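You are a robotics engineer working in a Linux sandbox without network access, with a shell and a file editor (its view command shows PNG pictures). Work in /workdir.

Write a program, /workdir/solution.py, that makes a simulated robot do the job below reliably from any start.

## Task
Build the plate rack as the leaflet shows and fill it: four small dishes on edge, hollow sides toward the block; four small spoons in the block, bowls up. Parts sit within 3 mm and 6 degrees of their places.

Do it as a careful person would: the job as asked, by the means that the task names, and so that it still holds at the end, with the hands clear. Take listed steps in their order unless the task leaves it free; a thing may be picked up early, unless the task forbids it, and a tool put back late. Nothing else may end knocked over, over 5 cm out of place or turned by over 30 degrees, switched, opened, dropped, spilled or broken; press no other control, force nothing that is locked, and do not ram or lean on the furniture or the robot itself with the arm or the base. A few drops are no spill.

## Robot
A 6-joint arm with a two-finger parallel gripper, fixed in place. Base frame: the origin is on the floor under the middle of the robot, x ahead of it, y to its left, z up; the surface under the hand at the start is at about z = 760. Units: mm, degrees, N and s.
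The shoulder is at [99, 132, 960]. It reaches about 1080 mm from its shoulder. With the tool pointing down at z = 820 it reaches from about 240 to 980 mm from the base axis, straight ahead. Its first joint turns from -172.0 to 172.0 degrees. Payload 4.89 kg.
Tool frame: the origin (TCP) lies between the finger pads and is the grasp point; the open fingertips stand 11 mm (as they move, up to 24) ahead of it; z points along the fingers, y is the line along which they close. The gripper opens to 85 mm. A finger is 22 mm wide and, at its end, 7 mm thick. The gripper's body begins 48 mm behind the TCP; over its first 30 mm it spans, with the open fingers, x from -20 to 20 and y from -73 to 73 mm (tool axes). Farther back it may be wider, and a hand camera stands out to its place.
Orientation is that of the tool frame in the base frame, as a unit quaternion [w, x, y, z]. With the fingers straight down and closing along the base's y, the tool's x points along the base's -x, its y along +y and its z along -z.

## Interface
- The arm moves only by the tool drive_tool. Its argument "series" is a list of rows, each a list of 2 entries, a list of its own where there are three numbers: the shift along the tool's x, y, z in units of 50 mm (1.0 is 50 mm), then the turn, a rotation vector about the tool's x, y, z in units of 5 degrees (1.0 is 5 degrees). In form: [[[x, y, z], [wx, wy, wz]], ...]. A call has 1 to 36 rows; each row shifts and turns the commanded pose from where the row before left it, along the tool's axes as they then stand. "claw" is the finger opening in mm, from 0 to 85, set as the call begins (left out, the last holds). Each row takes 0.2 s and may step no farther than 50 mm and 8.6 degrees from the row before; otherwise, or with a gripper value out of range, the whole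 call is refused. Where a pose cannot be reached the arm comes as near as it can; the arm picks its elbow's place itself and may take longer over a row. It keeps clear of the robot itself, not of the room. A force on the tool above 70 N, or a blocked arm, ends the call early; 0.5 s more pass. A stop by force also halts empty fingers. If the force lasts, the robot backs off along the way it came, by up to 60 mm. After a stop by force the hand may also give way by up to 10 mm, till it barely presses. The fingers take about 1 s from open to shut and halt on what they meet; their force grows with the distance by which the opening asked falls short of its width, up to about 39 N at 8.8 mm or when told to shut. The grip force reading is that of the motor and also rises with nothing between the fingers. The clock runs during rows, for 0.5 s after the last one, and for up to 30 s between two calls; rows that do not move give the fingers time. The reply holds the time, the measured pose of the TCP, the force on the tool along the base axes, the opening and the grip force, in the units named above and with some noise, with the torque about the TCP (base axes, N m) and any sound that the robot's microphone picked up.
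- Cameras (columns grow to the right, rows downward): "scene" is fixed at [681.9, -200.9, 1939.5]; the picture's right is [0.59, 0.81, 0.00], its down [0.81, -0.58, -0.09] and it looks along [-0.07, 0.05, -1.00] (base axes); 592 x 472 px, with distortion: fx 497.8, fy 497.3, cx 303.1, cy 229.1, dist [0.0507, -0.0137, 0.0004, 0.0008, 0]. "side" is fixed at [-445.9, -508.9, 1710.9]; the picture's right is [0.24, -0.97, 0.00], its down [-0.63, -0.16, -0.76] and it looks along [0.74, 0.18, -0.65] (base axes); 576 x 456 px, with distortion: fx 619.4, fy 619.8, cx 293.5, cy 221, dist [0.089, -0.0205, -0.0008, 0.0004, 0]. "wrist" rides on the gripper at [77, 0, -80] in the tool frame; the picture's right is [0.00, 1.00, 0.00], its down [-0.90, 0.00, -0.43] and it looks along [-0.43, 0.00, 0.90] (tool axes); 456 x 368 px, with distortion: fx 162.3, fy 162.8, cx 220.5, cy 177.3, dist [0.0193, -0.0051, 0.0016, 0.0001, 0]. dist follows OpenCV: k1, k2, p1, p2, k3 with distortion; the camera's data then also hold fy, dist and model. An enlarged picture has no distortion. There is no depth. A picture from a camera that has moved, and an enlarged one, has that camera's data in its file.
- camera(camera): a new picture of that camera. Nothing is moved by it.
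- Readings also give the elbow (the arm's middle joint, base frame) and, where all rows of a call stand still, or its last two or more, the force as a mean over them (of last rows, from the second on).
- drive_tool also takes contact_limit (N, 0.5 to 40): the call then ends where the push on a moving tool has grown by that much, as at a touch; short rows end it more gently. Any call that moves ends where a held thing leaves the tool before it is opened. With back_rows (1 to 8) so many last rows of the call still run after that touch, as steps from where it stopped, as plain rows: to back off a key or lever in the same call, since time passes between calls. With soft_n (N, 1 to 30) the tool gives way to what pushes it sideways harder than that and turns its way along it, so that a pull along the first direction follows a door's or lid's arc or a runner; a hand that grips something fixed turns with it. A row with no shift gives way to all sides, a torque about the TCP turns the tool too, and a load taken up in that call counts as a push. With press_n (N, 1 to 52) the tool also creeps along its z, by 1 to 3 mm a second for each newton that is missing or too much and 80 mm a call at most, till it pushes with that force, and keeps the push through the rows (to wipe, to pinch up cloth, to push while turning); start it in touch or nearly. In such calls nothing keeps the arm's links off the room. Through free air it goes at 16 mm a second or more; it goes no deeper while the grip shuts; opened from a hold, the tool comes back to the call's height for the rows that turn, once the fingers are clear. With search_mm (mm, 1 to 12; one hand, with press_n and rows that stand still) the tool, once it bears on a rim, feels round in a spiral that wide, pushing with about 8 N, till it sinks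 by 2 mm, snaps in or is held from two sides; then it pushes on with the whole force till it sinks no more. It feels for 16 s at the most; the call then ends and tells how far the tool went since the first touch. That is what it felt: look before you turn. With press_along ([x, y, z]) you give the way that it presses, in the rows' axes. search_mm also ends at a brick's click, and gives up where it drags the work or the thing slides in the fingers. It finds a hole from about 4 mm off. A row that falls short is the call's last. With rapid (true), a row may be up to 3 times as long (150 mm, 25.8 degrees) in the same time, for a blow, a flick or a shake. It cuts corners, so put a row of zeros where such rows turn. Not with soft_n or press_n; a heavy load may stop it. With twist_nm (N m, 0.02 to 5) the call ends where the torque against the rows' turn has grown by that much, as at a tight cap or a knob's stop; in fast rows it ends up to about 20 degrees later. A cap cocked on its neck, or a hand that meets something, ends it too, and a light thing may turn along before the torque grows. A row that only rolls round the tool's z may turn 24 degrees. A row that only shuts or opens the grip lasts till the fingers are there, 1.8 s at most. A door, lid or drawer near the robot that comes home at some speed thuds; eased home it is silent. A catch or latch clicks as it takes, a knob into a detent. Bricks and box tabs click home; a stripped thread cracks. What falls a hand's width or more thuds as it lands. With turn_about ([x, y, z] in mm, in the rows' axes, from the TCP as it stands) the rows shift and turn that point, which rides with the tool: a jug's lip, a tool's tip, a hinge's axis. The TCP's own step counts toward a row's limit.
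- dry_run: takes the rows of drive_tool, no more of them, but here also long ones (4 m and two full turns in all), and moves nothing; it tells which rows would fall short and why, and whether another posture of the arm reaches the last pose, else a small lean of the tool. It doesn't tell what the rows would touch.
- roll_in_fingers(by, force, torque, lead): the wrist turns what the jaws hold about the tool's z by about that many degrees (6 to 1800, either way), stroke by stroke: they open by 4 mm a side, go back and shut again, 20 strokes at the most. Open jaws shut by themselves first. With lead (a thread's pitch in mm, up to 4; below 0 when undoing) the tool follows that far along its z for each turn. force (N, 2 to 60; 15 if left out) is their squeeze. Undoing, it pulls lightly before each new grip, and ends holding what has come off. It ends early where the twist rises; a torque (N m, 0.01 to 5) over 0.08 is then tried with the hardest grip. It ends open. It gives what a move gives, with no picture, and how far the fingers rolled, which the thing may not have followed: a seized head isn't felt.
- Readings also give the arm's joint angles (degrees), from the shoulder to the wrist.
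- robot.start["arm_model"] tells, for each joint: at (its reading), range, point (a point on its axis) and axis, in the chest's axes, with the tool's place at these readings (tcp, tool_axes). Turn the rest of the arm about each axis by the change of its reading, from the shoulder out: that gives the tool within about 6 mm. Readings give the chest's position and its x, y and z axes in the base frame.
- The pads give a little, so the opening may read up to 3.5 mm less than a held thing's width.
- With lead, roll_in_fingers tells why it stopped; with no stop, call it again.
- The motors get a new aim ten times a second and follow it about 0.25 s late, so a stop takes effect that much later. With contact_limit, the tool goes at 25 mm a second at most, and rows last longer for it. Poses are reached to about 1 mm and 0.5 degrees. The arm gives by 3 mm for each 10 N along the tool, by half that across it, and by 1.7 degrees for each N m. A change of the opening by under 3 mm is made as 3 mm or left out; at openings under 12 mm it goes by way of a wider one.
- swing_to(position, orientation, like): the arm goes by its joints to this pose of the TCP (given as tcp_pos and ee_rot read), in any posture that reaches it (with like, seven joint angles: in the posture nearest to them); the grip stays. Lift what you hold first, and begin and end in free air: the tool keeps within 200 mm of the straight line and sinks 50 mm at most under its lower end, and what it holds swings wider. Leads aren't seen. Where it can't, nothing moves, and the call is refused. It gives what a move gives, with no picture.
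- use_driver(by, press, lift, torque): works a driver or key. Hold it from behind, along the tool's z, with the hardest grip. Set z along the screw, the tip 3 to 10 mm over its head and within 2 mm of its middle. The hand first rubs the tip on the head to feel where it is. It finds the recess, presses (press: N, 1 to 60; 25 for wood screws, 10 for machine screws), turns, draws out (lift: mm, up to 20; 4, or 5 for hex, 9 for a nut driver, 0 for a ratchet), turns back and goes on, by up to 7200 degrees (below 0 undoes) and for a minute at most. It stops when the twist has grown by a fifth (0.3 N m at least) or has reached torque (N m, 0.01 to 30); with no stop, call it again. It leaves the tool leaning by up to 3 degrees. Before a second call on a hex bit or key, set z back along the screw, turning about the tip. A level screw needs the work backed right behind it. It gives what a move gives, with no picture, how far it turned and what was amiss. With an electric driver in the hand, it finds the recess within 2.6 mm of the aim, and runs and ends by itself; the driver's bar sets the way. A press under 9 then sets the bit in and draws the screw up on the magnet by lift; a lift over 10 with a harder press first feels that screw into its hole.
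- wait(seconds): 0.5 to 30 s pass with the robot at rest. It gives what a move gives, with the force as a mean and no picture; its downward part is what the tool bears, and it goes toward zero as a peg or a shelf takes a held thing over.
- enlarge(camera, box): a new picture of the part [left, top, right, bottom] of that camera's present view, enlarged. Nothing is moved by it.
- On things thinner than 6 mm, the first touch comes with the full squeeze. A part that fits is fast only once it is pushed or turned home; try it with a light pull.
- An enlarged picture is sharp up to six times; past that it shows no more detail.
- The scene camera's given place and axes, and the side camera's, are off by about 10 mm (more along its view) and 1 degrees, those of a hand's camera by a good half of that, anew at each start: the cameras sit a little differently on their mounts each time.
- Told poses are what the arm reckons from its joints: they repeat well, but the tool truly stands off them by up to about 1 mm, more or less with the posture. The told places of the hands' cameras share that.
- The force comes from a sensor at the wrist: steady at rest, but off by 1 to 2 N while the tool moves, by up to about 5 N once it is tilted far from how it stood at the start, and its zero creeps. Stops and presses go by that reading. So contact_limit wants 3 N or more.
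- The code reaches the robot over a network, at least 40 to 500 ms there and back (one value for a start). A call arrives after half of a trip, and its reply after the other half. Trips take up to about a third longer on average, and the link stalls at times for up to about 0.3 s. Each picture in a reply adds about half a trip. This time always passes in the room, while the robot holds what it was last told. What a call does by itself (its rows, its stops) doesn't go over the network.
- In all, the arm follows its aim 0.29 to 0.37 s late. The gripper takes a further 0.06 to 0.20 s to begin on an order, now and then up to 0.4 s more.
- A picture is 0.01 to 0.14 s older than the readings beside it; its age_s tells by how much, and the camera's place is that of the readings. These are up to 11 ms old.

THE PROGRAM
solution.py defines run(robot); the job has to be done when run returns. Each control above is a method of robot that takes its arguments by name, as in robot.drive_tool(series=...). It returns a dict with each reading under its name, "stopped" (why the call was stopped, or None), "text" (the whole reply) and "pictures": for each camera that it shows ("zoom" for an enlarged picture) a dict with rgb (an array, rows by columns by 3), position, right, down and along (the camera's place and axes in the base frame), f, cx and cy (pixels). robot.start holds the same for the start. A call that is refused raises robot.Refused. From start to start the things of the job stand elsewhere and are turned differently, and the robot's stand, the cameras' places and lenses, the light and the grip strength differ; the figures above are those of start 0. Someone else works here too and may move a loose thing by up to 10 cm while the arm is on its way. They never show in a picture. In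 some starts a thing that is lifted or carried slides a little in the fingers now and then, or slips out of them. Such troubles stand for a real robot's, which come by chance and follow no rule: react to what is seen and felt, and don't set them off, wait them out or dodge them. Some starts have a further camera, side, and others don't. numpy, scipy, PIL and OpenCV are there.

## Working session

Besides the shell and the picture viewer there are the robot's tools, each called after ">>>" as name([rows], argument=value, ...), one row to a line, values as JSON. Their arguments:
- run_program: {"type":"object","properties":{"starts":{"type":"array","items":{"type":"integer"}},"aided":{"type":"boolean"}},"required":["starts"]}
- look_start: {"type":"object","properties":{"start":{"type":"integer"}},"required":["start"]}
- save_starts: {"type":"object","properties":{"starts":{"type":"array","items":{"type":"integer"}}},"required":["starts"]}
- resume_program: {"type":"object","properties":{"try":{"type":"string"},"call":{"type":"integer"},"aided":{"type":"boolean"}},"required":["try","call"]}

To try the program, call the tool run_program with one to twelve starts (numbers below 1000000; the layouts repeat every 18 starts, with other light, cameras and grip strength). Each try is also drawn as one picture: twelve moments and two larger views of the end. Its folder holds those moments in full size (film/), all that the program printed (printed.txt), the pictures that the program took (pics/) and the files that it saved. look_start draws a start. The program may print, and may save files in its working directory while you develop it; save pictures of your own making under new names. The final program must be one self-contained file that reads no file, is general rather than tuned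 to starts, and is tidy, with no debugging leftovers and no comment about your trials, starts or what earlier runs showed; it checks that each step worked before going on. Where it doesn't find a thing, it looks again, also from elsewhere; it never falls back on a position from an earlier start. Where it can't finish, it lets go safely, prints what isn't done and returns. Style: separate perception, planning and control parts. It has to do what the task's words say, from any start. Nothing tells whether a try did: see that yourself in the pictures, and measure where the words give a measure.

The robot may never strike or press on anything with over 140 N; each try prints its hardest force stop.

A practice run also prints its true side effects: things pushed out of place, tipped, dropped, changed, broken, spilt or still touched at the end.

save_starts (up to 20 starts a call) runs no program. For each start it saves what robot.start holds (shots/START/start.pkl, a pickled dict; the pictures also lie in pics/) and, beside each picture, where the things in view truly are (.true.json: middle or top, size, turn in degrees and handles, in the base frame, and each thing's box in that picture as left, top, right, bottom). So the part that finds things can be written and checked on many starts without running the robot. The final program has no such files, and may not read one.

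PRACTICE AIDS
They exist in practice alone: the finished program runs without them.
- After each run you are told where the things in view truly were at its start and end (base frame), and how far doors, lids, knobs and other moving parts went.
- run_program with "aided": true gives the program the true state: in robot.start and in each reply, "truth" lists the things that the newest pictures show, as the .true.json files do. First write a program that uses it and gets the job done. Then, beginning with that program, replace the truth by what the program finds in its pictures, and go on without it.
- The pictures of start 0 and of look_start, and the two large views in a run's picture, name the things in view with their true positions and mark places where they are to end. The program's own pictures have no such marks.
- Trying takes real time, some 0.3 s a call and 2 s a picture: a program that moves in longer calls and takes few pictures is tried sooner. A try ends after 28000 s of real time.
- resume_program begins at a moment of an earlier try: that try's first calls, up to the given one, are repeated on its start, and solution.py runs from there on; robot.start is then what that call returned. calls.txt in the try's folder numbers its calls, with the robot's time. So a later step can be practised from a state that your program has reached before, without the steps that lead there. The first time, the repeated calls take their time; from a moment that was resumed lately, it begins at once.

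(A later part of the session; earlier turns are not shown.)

```bash
cd /workdir; cat src/22_search.py src/30_planning.py | head -c 29000
```

```text
class Survey:
    """Pictures laid onto level planes round a spot, where outlines are sought at any place and turn.

    A crisp survey keeps only the crests of the edges.
    """

    CELL = 2.5

    def __init__(self, views, centre, radius, crisp=False):
        self.views, self.crisp, self.spectra = views, crisp, {}
        self.count = fft.next_fast_len(int(2 * radius / self.CELL))
        self.corner = np.asarray(centre[:2], float) - self.count * self.CELL / 2

    def edges(self, rgb):
        """The edges of a picture, as complex numbers with twice their direction."""
        slope_x, slope_y = gradients(rgb)
        field = (slope_x + 1j * slope_y) ** 2 @ np.ones(3, np.float32)
        power = np.abs(field)
        if not self.crisp:
            return field / (power + 0.03)
        crest = np.maximum(np.sqrt(power) - cv2.GaussianBlur(np.sqrt(power), (0, 0), 1.5), 0)
        return field / (power + 1e-9) * crest / (crest + 0.02)

    def spectrum(self, height):
        """The transform of the edges on one plane."""
        if height not in self.spectra:
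            few = self.count // 6
            steps = ((np.arange(few) + 0.5) * self.count / few - 0.5) * self.CELL
            x, y = np.meshgrid(self.corner[0] + steps, self.corner[1] + steps)
            points = np.dstack([x, y, np.full_like(x, height)])
            total, cover = np.zeros((self.count, self.count), np.complex64), 0.15
            for view in self.views:
                weight = view.shows(points) * unit(view.eye[:3, 3] - points)[..., 2] ** 3
                if weight.any():
                    pixels = cv2.resize(view.project(points).astype(np.float32), total.shape)
                    weight = cv2.resize(weight.astype(np.float32), total.shape)
                    total += weight * self.edges(sample(view.rgb, pixels))
                    cover += weight
            self.spectra[height] = fft.fft2(total / cover)
        return self.spectra[height]

    def candidates(self, outline, rest, turns, count):
        """The likeliest poses of an outline that lies as 'rest' tells, turned about the vertical, with their scores.

        Edges that run on beyond the outline's ends count against it.
        """
        rows = moved_outline(rest, outline)
        rows = rows[np.abs(rows[:, 5]) < 0.95]
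        heights = np.round(rest[2, 3] / 4) * 4 + np.round((rows[:, 2] - rest[2, 3]) / 12) * 12
        length, best, best_turn = np.ptp(rows[:, 0]) + 8, -np.inf, 0
        for degrees in turns:
            product = 0
            for height in np.unique(heights):
                template = np.zeros((self.count, self.count), np.complex64)
                for offset, weight in ((0, 1), (length, -0.25), (-length, -0.25)):
                    layer = moved_outline(turn(UP, degrees) @ shift(offset, 0, 0), rows[heights == height])
                    cells = np.round(layer[:, :2] / self.CELL).astype(int) % self.count
                    np.add.at(template, (cells[:, 1], cells[:, 0]), weight * (layer[:, 4] - 1j * layer[:, 3]) ** 2)
                product = product + self.spectrum(height) * fft.fft2(template).conj()
            score = fft.ifft2(product).real / (rows[:, 3:5] ** 2).sum()
            best, best_turn = np.maximum(best, score), np.where(score > best, degrees, best_turn)
        peaks = np.argwhere(best == ndimage.maximum_filter(best, 9))
        peaks = peaks[np.argsort(-best[tuple(peaks.T)])[:count]]
        return [(best[row, column], shift(*self.corner + self.CELL * np.array([column, row]), 0)
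                 @ turn(UP, best_turn[row, column]) @ rest) for row, column in peaks]


class Lie(NamedTuple):
    """A way to lie on the table: the poses above it, the turns to try, how loosely such a pose holds,
    and the least quality of a true fit."""
    poses: list
    turns: range
    spread: tuple
    least: float


def toppled(*entries):
    """The poses of a divider whose top bar and leg tips are at these heights."""
    return [shift(0, 0, bar) @ turn(EX, np.degrees(np.arccos((bar - tips) / LEG))) for bar, tips in entries]


def slanted(*entries):
    """Poses at these heights, with their x axes sloping by these angles."""
    return [shift(0, 0, height) @ turn(EY, degrees) for height, degrees in entries]


LAID_OUT = {
    BASE: Lie([shift(0, 0, BASE_HEIGHT)], range(0, 180, 3), (4, 4, 0, 0, 0, 2), 0.45),
    LEAFLET: Lie([np.eye(4)], range(0, 360, 3), (5, 5, 0, 0, 0, 2), 0.36),
    BLOCK: Lie([shift(0, 0, 64)], range(0, 180, 5), (4, 4, 4, 4, 4, 3), 0.52),
    DISH: Lie([shift(0, 0, 25)], range(1), (8, 8, 4, 6, 6, 0), 0.48),
    SPOON: Lie([shift(0, 0, 19)], range(0, 360, 5), (4, 3, 3, 0, 2, 3), 0.55),
    DIVIDER: Lie([shift(0, 0, 134)], range(0, 180, 5), (4, 4, 3, 3, 1, 2), 0.35)}
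FALLEN = {
    DIVIDER: Lie(toppled((4, 4), (16, 16), (28, 28), (28, 4), (4, 28), (52, 14), (76, 14), (100, 14),
                         (124, 14), (139, 18)),
                 range(0, 360, 6), (5, 8, 5, 6, 3, 6), 0.42),
    BLOCK: Lie(slanted((62, 0), (72, 0), (82, 0), (92, 0), (74, 12), (88, 12)),
               range(0, 360, 6), (4, 4, 5, 8, 5, 3), 0.5),
    DISH: Lie(slanted((18, 0), (28, 0), (40, 0), (152, 0), (30, 10), (38, 20), (48, 35), (62, 55), (72, 75), (150, 20)),
              range(0, 360, 15), (8, 8, 6, 8, 8, 0), 0.48),
    SPOON: Lie(slanted((3, 0), (11, 0), (21, 0), (30, 0), (82, 0), (11, 8), (23, 8), (21, 16), (40, 32), (60, 55),
                       (11, -8), (23, -8), (21, -16), (40, -32), (60, -55)),
               range(0, 360, 5), (4, 3, 5, 10, 5, 3), 0.52)}

SURE = 1.0  # the quality of a thing that was laid down or seen on the rack


class Thing:
    """A thing of some kind in a pose; if it was found in pictures, how it lies and how good the fit was."""

    def __init__(self, kind, where, lie=None, quality=0.0):
        self.kind, self.pose, self.lie, self.quality = kind, where, lie, quality

    @property
    def points(self):
        return apply(self.pose, self.kind.outline[:, :3])

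    @property
    def fallen(self):
        return self.lie is not LAID_OUT[self.kind]

    def overlaps(self, other):
        """Tells whether another thing of its kind has most of its edges in common with it."""
        return other.kind is self.kind and np.median(cdist(self.points, other.points).min(1)) < 6

    def clashes(self, others):
        """Tells whether it shares so much of its edges or of its room with other things that it can't be real."""
        points, akin = self.points, [other.points for other in others if other.kind is self.kind]
        if akin and np.mean(cdist(points, np.concatenate(akin)).min(1) < 6) > 0.25:
            return True
        points = np.r_[points[::3], apply(self.pose, self.kind.balls[:, :3])]
        return np.mean(distances(balls(points, 0), bulk_of(others)) < -5) > 0.05


def bulk_of(things):
    return [solid for thing in things for solid in thing.kind.bulk(thing.pose)]


def edge_on(view, kind, where):
    """Tells whether a view shows a thing so nearly edge on that any long edge fits it."""
    return abs(unit(apply(inverse(where), view.eye[:3, 3]) - kind.middle) @ kind.normal) < 0.11


def examine(views, kind, lie, guess):
    """The thing that far views show near a guess."""
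    points = apply(guess, kind.outline[:, :3])
    views = [view for view in views if view.shows(points).mean() > 0.3 and not edge_on(view, kind, guess)]
    if len(views) < 2:
        return Thing(kind, guess, lie)
    result = fit(views, kind.outline, guess, lie.spread, (2 * lie.spread[0] + 2, 5, 3), 1.2)
    return Thing(kind, result.pose, lie, result.quality / (1 + 0.3 * len(points) / max(result.shown, 1)))


def greyness(views, points):
    """From 0 to 1, how free of colour the views are at the points: steel is, wood and boards are not."""
    samples = [sample(view.rgb, view.project(points)[None])[0, view.shows(points)] for view in views]
    colours = np.concatenate(samples) + 10.0
    return np.sum(colours.min(1) / colours.max(1)) / max(len(colours), 1)


def find(survey, kind, lie, table, count, others=()):
    """The things of a kind that lie in that way in a survey, beside the others that are known, the surest first."""
    guesses = [entry for rest in lie.poses
               for entry in survey.candidates(kind.outline, shift(0, 0, table) @ rest, lie.turns, 2 * count)]
    if kind in STEEL:
        guesses = [(score * greyness(survey.views, apply(guess, kind.balls[:, :3])), guess) for score, guess in guesses]
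    guesses.sort(key=lambda entry: -entry[0])
    free = (guess for _, guess in guesses if not Thing(kind, guess).clashes(others))
    things = [examine(survey.views, kind, lie, guess) for guess in itertools.islice(free, count + 2 * len(lie.poses))]
    return sorted((thing for thing in things if thing.quality > lie.least), key=lambda thing: -thing.quality)


def measure(views, thing):
    """The best fit of a thing in near views, from its pose and from those that are easily taken for it."""
    guesses = [thing.pose]
    if thing.kind is DIVIDER and thing.pose[2, 2] < 0.5:
        guesses.append(thing.pose @ turn_at([0, 0, -CROSSBAR / 2], EX, 180))
    if thing.kind is SPOON and thing.fallen:
        guesses += [thing.pose @ turn(EX, degrees) for degrees in (-60, -30, 30, 60, 90)]
    result = best_of(fit(views, thing.kind.outline, guess, thing.lie.spread) for guess in guesses)
    return fit(views, thing.kind.outline, result.pose, thing.lie.spread) if thing.fallen else result


def fit_rack(views, base, built):
    """The base near the pose that it had."""
    outline = rack_outline(built, apply(inverse(base), np.mean([view.eye[:3, 3] for view in views], axis=0)))
    return fit(views, outline, base, (3, 3, 0, 0, 0, 1))


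def held_outline(kind, where, view):
    """What a view shows of a thing in the fingers."""
    if kind is DISH:
        return dish_profile(apply(inverse(where), view.eye[:3, 3]))
    return HELD_SPOON if kind is SPOON else kind.outline


def fit_held(view, kind, where, play):
    """The pose of a thing in the fingers: near where it sat, slid along where that shows, or else turned."""
    pads = apply(inverse(where) @ view.tool, [[0, 0, fingertip(0) - 6]])
    about, play = where @ shift(kind.outline[cdist(pads, kind.outline[:, :3]).argmin(), :3]), np.array(play)

    def attempt(slip, spread=play, reaches=(8, 3, 1.5)):
        guess = about @ nudge(slip) @ inverse(about) @ where
        result = fit([view], held_outline(kind, guess, view), guess, spread, reaches, about=about)
        return result._replace(quality=0.0) if kind is DIVIDER and edge_on(view, kind, result.pose) else result

    def improved(best, others, margin):
        others = [other._replace(quality=other.quality * np.sqrt(min(other.shown / max(best.shown, 1), 1)))
                  for other in others]
        return best_of([best] + [other for other in others if other.quality > max(best.quality + margin, 0.4)])

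    ways = {BLOCK: [-UP], SPOON: [EX, -EX]}.get(kind, [])
    slides = [np.r_[length * way, 0, 0, 0] for way in ways for length in (4, 8, 12)]
    best = improved(attempt(np.zeros(6)), map(attempt, slides), 0.1)
    for turns, looseness, reaches in ((range(-16, 17, 4), 1, (8, 3, 1.5)), (range(-48, 49, 12), 3, (20, 8, 3, 1.5))):
        if best.quality < 0.45:
            spread = play * np.where(play > 0.6, looseness, 1)
            slips = [np.eye(6)[axis] * degrees for axis in (3, 4, 5) if play[axis] > 1.5 for degrees in turns]
            best = improved(best, (attempt(slip, spread, reaches) for slip in slips), 0.15)
    return best


STANDING = {DIVIDER: 0.26, BLOCK: 0.35, DISH: 0.41, SPOON: 0.33}   # the least quality of a true fit on the rack


def fit_standing(views, place, base):
    """A part in its place on the rack, where it may lean a little; a dish leans back on a divider."""
    where, kind, spread = base @ place.pose, place.kind, (1.5, 1.5, 1.5, 2.5, 2.5, 2)
    foot = pose(base[:3, :3], [*where[:2, 3], base[2, 3] + place.sunk])
    if kind is DISH:
        where, spread = where @ turn_at([-RIM, 0, 0], EY, 4), (1.5, 1.5, 1, 0, 1, 1)
    rows = above(base[2, 3] + (RIM if kind is DISH else place.sunk), where, kind.outline)
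    return fit(views, rows, where, spread, (9, 4, 1.5), about=foot)


class Sighting(NamedTuple):
    """The bare base in a picture: its pose, the holes that show, and their middles in that picture."""
    view: View
    pose: np.ndarray
    holes: np.ndarray
    pixels: np.ndarray


def sight_base(view, spot):
    """Seeks the pattern of the base's holes among the dark dots on the level plane round a spot."""
    reach = 330
    origin = spot - [reach, reach, 0]
    cells = np.dstack([*np.meshgrid(*[np.arange(2 * reach)] * 2), np.zeros((2 * reach, 2 * reach))])
    flat = sample(view.rgb, view.project(origin + cells))
    ground = cv2.medianBlur(flat, 21).astype(np.float32) + 1
    wood = (ground[..., 0] > 1.5 * ground[..., 2]).astype(np.float32)
    dark = wood * np.maximum(1 - flat[..., 0] / ground[..., 0], 0)
    dots = cv2.GaussianBlur(dark, (0, 0), 2) - cv2.GaussianBlur(dark, (0, 0), 4)
    peaks = (dots == ndimage.maximum_filter(dots, 13)) & (dots > 0.03)
    spots = cells[peaks] @ [1, 1j, 0]
    first, second = np.nonzero(np.abs(np.abs(spots - spots[:, None]) / (2 * HOLE_Y) - 1) < 0.06)
    if not 0 < len(first) < 30000:
        return None
    factors = (spots[second] - spots[first]) / (2j * HOLE_Y)
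    origins = (spots[first] + spots[second]) / 2 - factors * DIVIDER_ROW[2]

    def read(image, points):
        places = origins[:, None] + factors[:, None] * (points @ [1, 1j, 0])
        return ndimage.map_coordinates(image, [places.imag, places.real], order=1), places

    hits, places = read(np.exp(-(ndimage.distance_transform_edt(~peaks) / 5) ** 2), HOLES)
    wooden = read(wood, corners([-125, -80, -35, 40, 90, 135], [-20, 20], [0]))[0].mean(1)
    best = np.argmax(hits.mean(1) + 0.4 * wooden)
    seen = hits[best] > 0.4
    if seen.sum() < 9 or wooden[best] < 0.6:
        return None
    middles = np.array([dot_middle(dark, [place.real, place.imag]) for place in places[best, seen]])
    where = frame(origin + [origins[best].real, origins[best].imag, 0], UP, [factors[best].real, factors[best].imag, 0])
    return Sighting(view, where, HOLES[seen], view.project(origin + np.c_[middles, np.zeros(len(middles))]))


def dot_middle(dark, middle):
    offsets = np.dstack(np.meshgrid(*[np.linspace(-8, 8, 33)] * 2))
    for radius in (8, 6, 5, 5):
        patch = sample(dark, middle + offsets) * (np.linalg.norm(offsets, axis=2) < radius)
        weight = np.clip(patch / (patch.max() + 1e-9), 0.25, 0.65) - 0.25
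        middle = middle + np.einsum('ij,ijk->k', weight, offsets) / (weight.sum() + 1e-9)
    return middle


def calibrate(sightings, base):
    """The camera's mount and the base's pose that explain the holes in several views, and the error left."""
    def poses(state):
        return HAND_CAMERA @ nudge(state[:6]), base @ nudge([*state[6:9], 0, 0, state[9]])

    def errors(state):
        mount, where = poses(state)
        parts = [state[:6] / [30, 30, 30, 5, 5, 5], state[8:9] / 3]
        for view, _, holes, pixels in sightings:
            view.eye = view.tool @ mount
            distance = np.linalg.norm(view.eye[:3, 3] - apply(where, holes.mean(0)))
            parts.append(((view.project(apply(where, holes)) - pixels) * distance / view.focal).ravel())
        return np.concatenate(parts)

    state = least_squares(errors, least_squares(errors, np.zeros(10)).x, loss='soft_l1', f_scale=0.3).x
    return *poses(state), np.percentile(np.abs(errors(state)), 90)


# ----------------------------------------------------------------------------------------
# Planning: the arm's postures, what is in its way, routes and grasps
# ----------------------------------------------------------------------------------------


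class Posture(NamedTuple):
    angles: np.ndarray      # the first joint, the wrist's pitch and roll, and the last joint
    limbs: np.ndarray       # balls that cover the arm
    spare: float            # the angle that is left to the nearest limit


class Kinematics:
    """The arm with its elbow up, from the model that the robot gives of itself."""

    STRETCHED, FOLDED = 11, 162.5   # the elbow's useful range: folded further, the forearm meets the shoulder

    def __init__(self, start):
        model = start['arm_model']
        chest = pose(np.array(start['chest axes']).T, start['chest position'])
        self.foot, shoulder, _, elbow, forearm, link, wrist = apply(chest, model['point'])
        left = chest[:3, :3] @ model['axis'][1]
        self.shoulder_side, self.elbow_side, self.wrist_side = (np.array([shoulder, elbow, wrist]) - self.foot) @ left
        self.upper_arm = np.linalg.norm(np.cross(elbow - shoulder, left))
        self.forearm = np.linalg.norm(np.cross(forearm - elbow, left))
        pointing = chest[:3, :3] @ model['axis'][6]
        self.link = np.linalg.norm(np.cross(wrist - link, pointing))
        self.hand = (apply(chest, model['tcp']) - link) @ pointing
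        self.low, self.high = np.delete(np.array(model['range']), 2, 0).T
        self.stand = [Solid(shift(self.foot - 50 * UP), (72, 72, 120), True),
                      Solid(shift(self.foot - [110, 0, 260]), (210, 130, 100))]

    @staticmethod
    def attitude(angles):
        swing, pitch, roll, spin = angles
        return turn(UP, swing) @ turn(EY, -pitch) @ turn(EX, roll) @ TOOL_DOWN @ turn(UP, spin)

    def posture(self, tool):
        """The arm's posture at a pose of the tool, or None if that is out of its range."""
        x, z = tool[:3, 0], tool[:3, 2]
        wrist = tool[:3, 3] - self.hand * z - self.foot
        reach = np.hypot(wrist[0], wrist[1])
        if reach < self.wrist_side + 40:
            return None
        swing = bearing(wrist) - np.degrees(np.arcsin(self.wrist_side / reach))
        ahead, left = heading(swing), heading(swing + 90)
        roll = np.degrees(np.arcsin(np.clip(z @ left, -1, 1)))
        if abs(roll) > 80:
            return None
        link = unit(np.cross(z, left))
        pitch = bearing([link @ ahead, link[2]])
        spin = bearing([-link @ x, np.cross(link, z) @ x])
        joint = wrist - self.link * link
        span = np.hypot(joint @ ahead, joint[2])
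        bend = (span ** 2 - self.upper_arm ** 2 - self.forearm ** 2) / (2 * self.upper_arm * self.forearm)
        if abs(bend) >= 1:
            return None
        bend = np.arccos(bend)
        lean = np.arctan2(joint @ ahead, joint[2])
        lean -= np.arctan2(np.sin(bend), self.upper_arm / self.forearm + np.cos(bend))
        joints = np.array([swing, np.degrees(lean), np.degrees(bend), np.degrees(lean + bend) + pitch, 90 + roll, spin])
        spare = min(*joints - self.low, *self.high - joints, joints[2] - self.STRETCHED, self.FOLDED - joints[2],
                    75 - abs(roll))
        if spare < -3:
            return None
        elbow = self.upper_arm * (np.sin(lean) * ahead + np.cos(lean) * UP)
        end = joint - (self.wrist_side - self.elbow_side) * left
        limbs = np.r_[beads(self.shoulder_side * left, elbow + self.shoulder_side * left, 9, 55),
                      beads(elbow + self.elbow_side * left, end, 11, 43),
                      beads(end - 22 * left, joint, 5, 44),
                      beads(joint - 22 * link, wrist, 4, 44)]
        return Posture(np.array([swing, pitch, roll, spin]), moved_balls(shift(self.foot), limbs), spare)


def gap_between(first, second):
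    apart_by = np.linalg.norm(first[:, None, :3] - second[None, :, :3], axis=2)
    return (apart_by - first[:, None, 3] - second[None, :, 3]).min()


class Planner:
    """Judges poses and finds routes among the solids that it is given, for the arm and its load."""

    def __init__(self, kinematics, solids, load=None):
        self.kinematics, self.solids, self.load = kinematics, solids, load

    def clearance(self, tool, extras=None):
        """The least gap that the arm leaves, with further balls that ride with the tool.

        A joint's limit counts like a thing in the way.  The load's gap counts twice, so that it is carried low.
        """
        posture = self.kinematics.posture(tool)
        if posture is None:
            return -np.inf
        limbs = posture.limbs
        hand = moved_balls(tool, PALM if extras is None else np.r_[PALM, extras])
        gaps = [distances(np.r_[limbs[9:], hand], self.solids).min(),
                distances(np.r_[limbs[16:], hand], self.kinematics.stand).min(),
                gap_between(limbs[:20], hand[3:]),
                gap_between(limbs[:9], np.r_[limbs[24:], hand[:3]]) + 10,
                8 * (posture.spare - 4)]
        if self.load:
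            carried = moved_balls(tool @ self.load.pose, self.load.kind.balls)
            gaps += [2 * distances(carried, self.solids + self.kinematics.stand).min(),
                     gap_between(limbs[:20], carried)]
        return min(gaps)

    def lifted(self, tool, height):
        """The pose raised to the height, and drawn in toward the robot as far as its reach demands."""
        raised = shift(0, 0, max(height - tool[2, 3], 0)) @ tool
        for back in range(0, 300, 15) if height > tool[2, 3] else []:
            choice = shift(-back * level(tool[:3, 3] - self.kinematics.foot)) @ raised
            posture = self.kinematics.posture(choice)
            if posture and posture.spare > 7:
                return choice
        return raised

    def path(self, start, goal, height, bulge):
        """Poses that rise to the height, cross while the wrist turns, and sink, with eased corners."""
        ends = [self.kinematics.posture(tool) for tool in (start, goal)]
        a, b = start[:3, 3], goal[:3, 3]
        spin = apart(start, goal)[1] if None in ends else np.abs(ends[1].angles - ends[0].angles)[1:].sum()
        over_a, over_b = (self.lifted(tool, height)[:3, 3] for tool in (start, goal))
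        middle = (over_a + over_b) / 2 + bulge * level(a + b)
        keys = np.c_[[a, over_a, middle, over_b, b], [0, 0, 0.5, 1, 1]]
        steps = np.diff(keys, axis=0)
        times = np.r_[0, np.cumsum(np.maximum(np.linalg.norm(steps[:, :3], axis=1) / 38, steps[:, 3] * spin / 6))]
        marks = np.linspace(0, times[-1], int(np.ceil(times[-1])) + 1)
        keys = np.array([np.interp(marks, times + 1e-9 * np.arange(5), column) for column in keys.T]).T
        keys = ndimage.convolve1d(np.r_[keys, keys[-1:]], [0.25, 0.5, 0.25], axis=0, mode='nearest')
        poses = []
        for *place, share in keys:
            attitude = blend(start, goal, share) if None in ends else \
                self.kinematics.attitude((1 - share) * ends[0].angles + share * ends[1].angles)
            poses.append(pose(attitude[:3, :3], place))
        return poses

    def routes(self, start, goal, extras):
        """Free routes between two poses, the short and roomy ones first."""
        limits = [max(self.clearance(tool, extras), -60) for tool in (start, goal)]
        if limits[1] < -2:
            return
        top = max(start[2, 3], goal[2, 3])
        shapes = [(-np.inf, 0)] + [(top + rise, bulge) for bulge in (0, -90, 90)
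                                   for rise in (0, 20, 45, 80, 130, 200, 300)]
        tight = []
        for shape in shapes:
            poses = self.path(start, goal, *shape)
            checked = poses + [blend(a, b, 0.5) for a, b in zip([start] + poses, poses)]
            wanted = np.full(len(checked), 30.0)
            for end, limit in zip((start, goal), limits):
                aside = [np.hypot(*(tool - end)[:2, 3]) + 2 * apart(end, tool)[1] for tool in checked]
                wanted = np.minimum(wanted, limit + np.array(aside) / 4 - 2)
            gaps = np.array([self.clearance(tool, extras) for tool in checked])
            if np.all(gaps >= wanted):
                yield poses
            elif np.all(gaps >= np.minimum(wanted, 10)):
                tight.append((np.min(gaps - wanted), poses))
        for _, poses in sorted(tight, key=lambda entry: -entry[0]):
            yield poses

    def viewpoints(self, mount, target, distance, count, extras):
        """Sets of poses that see the target from so many sides, the nearest and most upright first."""
        slants = [(0, 0)] + [(degrees, way) for degrees in (20, 40) for way in range(0, 360, 45)]
        wishes = sorted(itertools.product((0, 180, 45, -45, 90, -90, 135, -135), slants),
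                        key=lambda wish: min(abs(wish[0]), 190 - abs(wish[0])) + 3 * wish[1][0])
        for further, (spin, (degrees, way)) in itertools.product((0, 80, 170), wishes):
            middle = turn(heading(way), degrees) @ frame([0, 0, 0], -UP, -level(target)) @ turn(UP, spin)
            tools = [view_pose(mount, target, distance + further, middle @ turn(heading(360 * side / count), 14))
                     for side in range(count)]
            if all(self.clearance(tool, extras) > 22 for tool in tools):
                yield tools

    def vantages(self, mount, target, distance, azimuth, extras):
        """Poses that look down on the target at a slant, from about that direction."""
        for slant, aside, spin in itertools.product((45, 35, 25), (0, 12, -12), (0, 180, 60, -60, 120, -120)):
            way = heading(azimuth + aside)
            attitude = turn(np.cross(UP, way), slant) @ frame([0, 0, 0], -UP, -way) @ turn(UP, spin)
            tool = view_pose(mount, target, distance, attitude)
            if self.clearance(tool, extras) > 22:
                yield tool

    def circuit(self, mount, target, distance, extras):
        """Poses that see the target from all round, with the hand turned in different ways and looking past it."""
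        for index, (spin, glance) in enumerate(((-80, 20), (0, -20), (0, 20), (80, 20), (150, -20))):
            upright = frame([0, 0, 0], -UP, -level(target)) @ turn(UP, spin)
            for tilt, aside in itertools.product((25, 12), (0, 40, -40, 80, -80, 120, -120)):
                attitude = turn(heading(bearing(target) + 144 * index + aside), tilt) @ upright
                tool = view_pose(mount, target, distance, attitude) @ turn_at(mount[:3, 3], EX, glance)
                if self.clearance(tool, extras) > 22:
                    yield tool
                    break


def view_pose(mount, target, distance, attitude):
    """The tool's pose that shows the target clear of the fingers, along the attitude's z."""
    axes = (attitude @ turn(EY, 6))[:3, :3]
    return pose(axes, target - distance * attitude[:3, 2] - axes @ mount[:3, 3])


class Bench:
    """What is known of the table: the base with the parts on it, the leaflet, and the loose things."""

    def __init__(self):
        self.table, self.base, self.leaflet = TABLE, None, None
        self.built, self.loose, self.row = [], [], [-350, 350]
        self.vacated, self.phantoms, self.failed_grasps = [], [], []

    def free_places(self, kind=None):
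        return [place for place in PLACES if kind in (None, place.kind) and place not in self.built]

    def next_place(self):
        """The leaflet's order; spoons go in from the robot's side, so the farthest slot comes first."""
        places = self.free_places(self.free_places()[0].kind)
        return max(places, key=lambda place: np.linalg.norm((self.base @ place.pose)[:2, 3]) * (place.kind is SPOON))

    def rack(self):
        return [Thing(BASE, self.base)] + [Thing(place.kind, self.base @ place.pose) for place in self.built]

    def doubts(self, thing):
        """How often a near look showed no such thing there."""
        return sum(map(thing.overlaps, self.phantoms))

    def failures(self, tool):
        """How often a grasp with the tool about there came to nothing."""
        gaps = (apart(tool, other) for other in self.failed_grasps)
        return sum(distance < 25 and angle < 8 for distance, angle in gaps)

    def lacks(self, kind):
        return sum(thing.kind is kind and not self.doubts(thing) for thing in self.loose) < len(self.free_places(kind))

    def known(self):
        return self.rack() + [Thing(LEAFLET, self.leaflet)] + self.loose

    def admit(self, things):
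        """Takes up those of the things, which are of one kind, that are likeliest to be real and meant for the rack."""
        for thing in sorted(things, key=lambda thing: thing.lie.least - thing.quality + 0.2 * self.doubts(thing)):
            aside, behind, _ = apply(inverse(self.leaflet), thing.points.mean(0))
            wanted = sum(other.kind is thing.kind for other in self.loose) <= len(self.free_places(thing.kind))
            if wanted and thing.quality > thing.lie.least and behind < 250 and not thing.clashes(self.known()):
                self.loose.append(thing)
                self.row.append(aside)

    def things(self, *without):
        """The solids of all that stands up from the table."""
        if self.leaflet is None:
            return [Solid(shift(0, 0, self.table), (3000, 3000,
```

```bash
cd /workdir; cat src/22_search.py src/30_planning.py | tail -c +29001; cat src/40_control.py
```

```text
 LEAFLET_HEIGHT + 10))]
        return self.outskirts() + bulk_of(thing for thing in self.known() if thing not in without)

    def outskirts(self):
        """The table behind the leaflet and beyond the ends of the row of parts counts as cluttered."""
        return [Solid(self.leaflet @ shift(x, y, 0), (500, 500, LEAFLET_HEIGHT))
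                for x, y in ((min(self.row) - 650, 470), (max(self.row) + 615, 470), (0, 790))]

    def solids(self, *without):
        boards = Solid(shift(0, 0, self.table + BOARD - 100), (3000, 3000, 100))
        sockets = [SOCKETS._replace(pose=thing.pose @ SOCKETS.pose) for thing in self.vacated if thing.kind is DIVIDER]
        return [boards] + sockets + self.things(*without)


class Grasp(NamedTuple):
    """The tool's pose on a thing, the thing's pose in the tool once it is lifted, and what speaks against it."""
    tool: np.ndarray
    held: np.ndarray
    opening: float
    cost: float
    slack: float = 3    # how far short of that pose the hand may be stopped
    nips: tuple = ()    # the openings through which strong fingers shut while it begins to rise
    rough: bool = False  # whether it is left to chance how the thing sits in the fingers


def firm_grasp(tool, *details):
    return Grasp(tool, inverse(tool), *details)


def divider_grasps(where):
    """On the top bar, leaning so that the camera sees the legs; one that lies flat is pinched from above."""
    def on_bar(spot, lean, pitch, way, depth):
        attitude = turn(EX, lean) @ frame([0, 0, 0], -UP, way) @ turn(EY, pitch)
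        return shift(spot) @ attitude @ shift(0, 0, depth - fingertip(0))

    for side, way in itertools.product((1, -1), (EX, -EX)):
        for pitch in (0, 20, -20):
            yield firm_grasp(on_bar([0, 0, 0], 24 * side, pitch, way, 18), 20, abs(pitch) / 3)
        for x, lean in itertools.product((0, 28, -28), (35, 45, 55, 65, 75)):
            yield firm_grasp(on_bar([x, 0, 0], lean * side, 0, way, 16), 16, lean / 5 + abs(x) / 7, 9)
        for x, z, lean in itertools.product((0, 28, -28), (0, -CROSSBAR), range(50, 131, 10)):
            tool = on_bar([x, 0, z], lean * side, 0, way, 8)
            slant = angle_between((where @ tool)[:3, 2], -UP)
            if slant < 25:
                yield firm_grasp(tool, 16, (8 if z else 45) + slant / 2 + abs(x) / 7, 6.3)


def divider_rests(bench):
    """Flat on the base's free half, with the top bar jutting out over an edge, where a finger can get under it."""
    return [frame([*bar, WIRE], outward, np.cross(outward, UP))
            for bar, outward in (((80, 100), EY), ((80, -100), -EY), ((186, 0), EX))]


def block_rests(bench):
    """Beside the base, away from its free half, and not so far in front of the leaflet that the table may end there."""
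    rests = [shift(x, y, BLOCK_HEIGHT - BASE_HEIGHT) for x in (-110, -70, 270) for y in (-140, 140)]
    return [rest for rest in rests if (inverse(bench.leaflet) @ bench.base @ rest)[1, 3] > -255]


def spoon_rests(bench):
    """Where spoons were laid out."""
    return [inverse(bench.base) @ thing.pose for thing in bench.vacated if thing.kind is SPOON]


def block_grasps(where):
    for pitch, offset, way in itertools.product((0, 20, -20), (0, 25, -25), (EX, -EX)):
        tool = frame([offset, 0, -4], -UP, way) @ turn(EY, pitch)
        yield firm_grasp(tool, 58, abs(pitch) / 4 + abs(offset) / 4)


def dish_grasps(where, opening=16):
    """On the brim, which turns flat to the pads; where the dish lies flat, one finger reaches low under it."""
    for tilt, direction, side in itertools.product((48, 70, 90), range(0, 360, 12), (1, -1)):
        sin, cos, outward = np.sin(np.radians(tilt)), np.cos(np.radians(tilt)), heading(direction)
        along, across = -(sin * outward + cos * UP), cos * outward - sin * UP
        middle, depth = ((RIM + BRIM) * cos + 1.5 * sin) / 2, (90 - tilt) / 10 - BRIM * sin - 0.5
        tool = frame(middle * across + (depth - fingertip(opening)) * along, along, side * np.cross(across, along))
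        held = frame([0, -side, fingertip(2) + BRIM + 0.5], -side * EY, -UP)
        slant = angle_between((where @ tool)[:3, 2], -UP)
        if slant < 62:
            cost = abs(tilt - angle_between(where[:3, 2], UP) - 48) / 4 - 20 * (where[2, :3] @ outward)
            yield Grasp(tool, held, opening, cost, 3.5, (7.5, 4.4) if tilt < 60 else ())


def spoon_grasps(where, opening=19):
    """On the edges of the handle, leaning over the bowl; else a pinch from above, however it is rolled."""
    def on_handle(x, tilt, way):
        along = rotation(EY * tilt) @ -UP
        corner = FINGER_WIDTH / 2 * abs(along[0])
        height = min(1, corner - 5)
        return frame([x, 0, height] - fingertip(opening) * along, along, way), (height - corner - 1.5) / along[2]

    for twin, tilt in itertools.product(SPOON.twins, (50, 55, 45, 60)):
        if abs(where[2, 1]) < 0.4 and (where @ twin)[2, 2] > -0.2:
            tool, slack = on_handle(-19, tilt, UP)
            yield firm_grasp(twin @ tool, opening, abs(tilt - 50) / 2, slack)
    unrolled = turn(EX, np.degrees(np.arctan2(-where[2, 1], where[2, 2])))
    for x, tilt, way in itertools.product((-19, -48, 8), (0, 25, -25), (EX, -EX)):
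        tool, slack = on_handle(x, tilt, way)
        cost = 8 + abs(tilt) / 4 + abs(x + 10) / 8
        yield Grasp(unrolled @ tool, inverse(tool), opening, cost, slack + 5 * abs(where[2, 1]), rough=True)


class Handling(NamedTuple):
    """How a kind of part is taken and set down."""
    grasps: Callable
    width: tuple        # the least and greatest opening at which the fingers hold it
    play: tuple         # how far it may sit off in the fingers: shifts and turns in its own axes
    way_in: tuple       # steps from clear of the rack to just over its seat: along the base, and up
    push: float         # the force with which it may be pushed in
    search: float       # how far round the hand may feel for its seat
    short: float        # how far above its place the hand has to stop
    slack: float        # how much higher still it may be let go
    release: float      # the opening that lets it go
    lift: float = 35    # how far it is raised before it is carried
    tries: tuple = ((0, 0),) * 4    # offsets along and across the base; a wide one only feels how low the part hangs
    rests: Callable = lambda bench: []  # gives poses, in the base's axes, in which it can lie to be taken anew


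OVER = 4    # how far over the mouth of its seat a part is brought before it is felt down
HANDLING = {
    DIVIDER: Handling(divider_grasps, width=(4, 6.7), play=(2, 0.4, 1, 2, 1, 0.2),
                      way_in=((0, 32), (0, HOLE_DEPTH + OVER)),
                      push=8, search=2.5, short=-3, slack=6, release=14, rests=divider_rests,
                      tries=((0, 0), (9, 0), (0, 0), (0, 0), (0, 0))),
    BLOCK: Handling(block_grasps, width=(37.5, 42), play=(2, 0.3, 2, 0.3, 2, 0.2),
                    way_in=((0, 30), (0, DOWEL_HEIGHT + OVER)),
                    push=8, search=2.5, short=-3, slack=4.5, release=60, rests=block_rests),
    DISH: Handling(dish_grasps, width=(1.2, 3.5), play=(0, 0, 0.3, 0.5, 0.5, 2),
                   way_in=((-6.7, 135), (-6.7, 106.5), (3.8, 106), (3.3, 14), (0, 12)),
                   push=8, search=0, short=-4, slack=16, release=12.5, lift=95),
    SPOON: Handling(spoon_grasps, width=(8.5, 12.5), play=(2, 0.3, 0.3, 0.5, 2, 0.5),
                    way_in=((0, 70), (0, SLOT_DEPTH + OVER)),
                    push=4, search=0, short=4, slack=16, release=19, rests=spoon_rests,
                    tries=((0, 0), (-1, 0), (1, 0), (0, -1.5), (0, 1.5), (-1.8, 0), (1.8, 0), (0, -3), (0, 3)))}


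class Plan(NamedTuple):
    """A grasp, the motions that raise the thing, and its goal in the base's axes: its place, or else a rest."""
    merit: float
    grasp: Grasp
    way_up: list
    goal: np.ndarray
    direct: bool


def way_up(kind, where, direct):
    """A lying divider would turn in the fingers, so on the way to its place it is first tipped up on its legs."""
    slant, motions = angle_between(where[:3, 2], UP), [np.eye(4)]
    if kind is DIVIDER and direct and slant > 30:
        motions = [shift(0, 0, 3) @ turn_at(apply(where, -LEG * UP), np.cross(where[:3, 2], UP), degrees)
                   for degrees in np.linspace(0, slant - 25, 6)[1:]]
    return motions + [shift(0, 0, 25) @ motions[-1]]


class GraspPlanner:
    """Finds the ways to take one loose thing, as if some others were gone."""

    def __init__(self, kinematics, bench, thing, *gone):
        self.kinematics, self.bench, self.thing, self.kind = kinematics, bench, thing, thing.kind
        self.planner, self.others = Planner(kinematics, bench.solids(thing, *gone)), bench.things(thing, *gone)

    def room_to_take(self, where, grasp, motions):
        tool, clearance = where @ grasp.tool, self.planner.clearance
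        shallow = tool @ shift(0, 0, -grasp.slack)
        ground = min(self.bench.table + BOARD, self.kind.lowest(where))
        if apply(shallow, finger_corners(grasp.opening))[:, 2].min() < ground - 1:
            return -np.inf
        jaws = np.r_[fingers(grasp.opening), fingers(grasp.opening) * [1, 0, 1, 1]]
        return min(clearance(tool) + 8, clearance(tool @ shift(0, 0, -40)),
                   clearance(shift(0, 0, 105) @ motions[-1] @ tool),
                   *(clearance(motion @ tool) + 8 for motion in motions[2:-1:2]),
                   2 * distances(moved_balls(shallow, jaws), self.others).min() + 16)

    def room_to_set(self, tool, grasp):
        clearance = self.planner.clearance
        return min(clearance(shift(0, 0, 20) @ tool, fingers(grasp.opening)) + 10, clearance(tool) + 8,
                   clearance(tool @ shift(0, 0, -30)) + 25, clearance(shift(0, 0, 130) @ tool))

    def between(self, where, goals, direct):
        """The plans that bring the thing from a pose to one of the goals, each with its cost; the best first."""
        plans, motions = [], way_up(self.kind, where, direct)
        for grasp in HANDLING[self.kind].grasps(where) if goals else []:
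            if direct and grasp.rough:
                continue
            taking, room = where @ grasp.tool, self.room_to_take(where, grasp, motions)
            failures = self.bench.failures(taking) + 0.6 * self.bench.failures(taking @ turn(UP, 180))
            for (cost, goal), twin in itertools.product(goals if room > 4 else [], self.kind.twins):
                setting = self.bench.base @ goal @ twin @ inverse(grasp.held)
                least = min(room, self.room_to_set(setting, grasp), 28)
                if least > 4:
                    first, last = (self.kinematics.posture(tool).angles[1:] for tool in (taking, setting))
                    effort = np.abs(last - first).sum() / 50 + (abs(first[2]) + abs(last[2])) / 100
                    merit = least - effort - cost - grasp.cost - 12 * failures
                    plans.append(Plan(merit, grasp, motions, goal @ twin, direct))
        return sorted(plans, key=lambda plan: -plan.merit)

    def gap(self, goal, solids):
        return distances(moved_balls(self.bench.base @ goal, self.kind.balls), solids).min()

    def free_rests(self):
        rests = HANDLING[self.kind].rests(self.bench)
        return [rest for rest in rests if self.gap(shift(0, 0, 5) @ rest, self.others) > 3]

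    def plans(self, place):
        """The plans for a place; a thing that no good grasp takes there goes to a rest from which one does."""
        base, loose = self.bench.base, bulk_of(thing for thing in self.bench.loose if thing is not self.thing)
        goals, rests = [(0, place.pose)] if self.gap(place.pose, loose) > 0 else [], self.free_rests()
        plans = self.between(self.thing.pose, goals, True)
        rested = any(apart(base @ rest, self.thing.pose)[0] < 12 for rest in rests)
        if plans and plans[0].merit > (-25 if rested else -5):
            return plans
        onward = [(15 - plan.merit, rest) for rest in rests for plan in self.between(base @ rest, goals, True)[:1]]
        plans += self.between(self.thing.pose, sorted(onward, key=lambda entry: entry[0])[:4], False)
        return sorted(plans, key=lambda plan: -plan.merit)

    def asides(self):
        """The plans that only get the thing out of the way."""
        return self.between(self.thing.pose, [(0, rest) for rest in self.free_rests()], False)


# ----------------------------------------------------------------------------------------
# Control: the arm and its camera
# ----------------------------------------------------------------------------------------


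class Mishap(Exception):
    """A step did not go as it should."""


class Arm:
    """Moves the tool and keeps track of the pose that it was last told to take."""

    def __init__(self, robot):
        self.robot, self.reading = robot, robot.start
        self.aim = self.tool

    @property
    def tool(self):
        w, x, y, z = self.reading['ee_rot']
        return pose(Rotation.from_quat([x, y, z, w]).as_matrix(), self.reading['tcp_pos'])

    @property
    def opening(self):
        return self.reading['width']

    def call(self, control, **arguments):
        try:
            return getattr(self.robot, control)(**arguments)
        except self.robot.Refused as refusal:
            raise Mishap(f'{control} was refused: {refusal}') from refusal

    def rows(self, poses):
        steps = [inverse(a) @ b for a, b in zip([self.aim] + poses, poses)]
        return [[(step[:3, 3] / 50).tolist(), (rotation_vector(step) / 5).tolist()] for step in steps]

    def can_follow(self, poses):
        every = len(poses) // 36 + 1
        return 'would fall short' not in self.call('dry_run', series=self.rows(poses[::-every][::-1]))

    def follow(self, poses, **options):
        """Goes through the poses; tells whether nothing stopped the arm."""
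        while poses:
            batch, poses = poses[:36], poses[36:]
            self.reading = self.call('drive_tool', series=self.rows(batch), **options)
            if self.reading['stopped']:
                self.aim = self.tool
                return False
            self.aim = batch[-1]
        return True

    def travel(self, poses, step=48, **options):
        """A long move through free air that has to arrive."""
        for _ in range(3):
            rows = lines([self.aim] + poses, step, 8)
            if not self.follow(rows + rows[-1:], **options):
                raise Mishap(f'the arm was stopped: {self.reading["stopped"]}')
            distance, angle = apart(self.tool, poses[-1])
            if distance < 4 and angle < 2:
                self.aim = blend(self.aim, self.tool, 0.4)
                return
            self.aim, poses = self.tool, poses[-1:]
        raise Mishap('the arm fell short')

    def move(self, goal, step=20, **options):
        return self.follow(line(self.aim, goal, step, step / 4), **options)

    def creep(self, goal, near=1.5, push=8):
        """Feels its way toward the goal; tells whether it came that near to it."""
        for force in (4, push):
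            arrived = self.move(goal, 3, contact_limit=force)
            if arrived or apart(self.tool, goal)[0] < near:
                break
        self.rest()
        return apart(self.tool, goal)[0] < near + arrived

    def search(self, width, push):
        """Pushes down and feels round in a spiral until the load sinks."""
        self.follow([self.aim] * 2, press_n=push, search_mm=width, press_along=(-self.aim[2, :3]).tolist())
        self.aim = self.tool
        self.rest()

    def settle(self, goal, points, tolerance=0.5):
        """Corrects the pose until these points of the tool are where the goal has them."""
        for _ in range(5):
            if np.linalg.norm(apply(goal, points) - apply(self.tool, points), axis=1).max() < tolerance:
                break
            self.aim = blend(self.aim, self.tool, 0.5)
            self.move(goal, 8)

    def grip(self, opening):
        self.follow([self.aim], claw=opening)
        self.rest()

    def rest(self):
        """Lets the arm come to rest; if it has fallen short, it goes on from where it is."""
        self.follow([self.aim])
        if apart(self.aim, self.tool)[0] > 5:
            self.aim = self.tool


def told_eye(picture):
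    return frame(picture['position'], picture['along'], picture['right'])


class Camera:
    """The camera on the hand, and where on the hand it is believed to sit."""

    def __init__(self, arm):
        self.arm, self.mount, self.offsets = arm, HAND_CAMERA, []
        self.whole = arm.call('camera', camera='wrist')['pictures']['wrist']

    def look(self, points):
        """A new picture with the arm at rest, enlarged to the points."""
        self.arm.rest()
        tool = self.arm.tool
        whole = View(self.whole, tool @ self.mount)
        pixels = whole.project(points)
        low = np.clip(pixels.min(0) - 3, 0, whole.size - 40)
        high = np.clip(pixels.max(0) + 3, low + 40, whole.size)
        picture = self.arm.call('enlarge', camera='wrist', box=np.r_[low, high].tolist())['pictures']['zoom']
        exact = told_eye(picture) @ inverse(HAND_CAMERA)
        self.offsets.append(tool[:3, 3] - exact[:3, 3])
        exact = shift(np.mean(self.offsets[-12:], axis=0)) @ exact
        return View(picture, exact @ self.mount, exact, self.arm.opening)


class Pilot:
    """Takes the tool along free routes, with its load: a thing whose pose is given in the tool's axes."""

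    def __init__(self, arm, bench):
        self.arm, self.bench, self.load = arm, bench, None
        self.kinematics = Kinematics(arm.robot.start)

    @property
    def planner(self):
        return Planner(self.kinematics, self.bench.solids(), self.load)

    def extras(self, opening=None):
        """The balls that cover the fingers, as they are and at another opening."""
        return np.concatenate([fingers(width) for width in (self.arm.opening, opening) if width is not None])

    def go(self, goal, opening=None):
        """Tells whether there was a route to the goal."""
        options = {'step': 20} if self.load else {} if opening is None else {'claw': opening}
        for poses in itertools.islice(self.planner.routes(self.arm.aim, goal, self.extras(opening)), 4):
            if self.arm.can_follow(poses):
                self.arm.travel(poses, **options)
                return True
        return False

    def reaches(self, goal):
        """Tells whether the robot itself finds that the tool can come down to the goal."""
        over = shift(0, 0, 100) @ goal
        return self.arm.can_follow(self.planner.path(self.arm.aim, over, -np.inf, 0) + [goal])

    def withdraw(self, goal):
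        """Goes straight toward the goal for as long as the arm itself has room."""
        clearance = Planner(self.kinematics, self.bench.solids()).clearance
        self.arm.follow(list(itertools.takewhile(lambda tool: clearance(tool) > -25, line(self.arm.aim, goal, 9, 2))))

    def rise(self):
        self.withdraw(self.planner.lifted(self.arm.aim, min(self.bench.table + 300, self.arm.aim[2, 3] + 130)))
```

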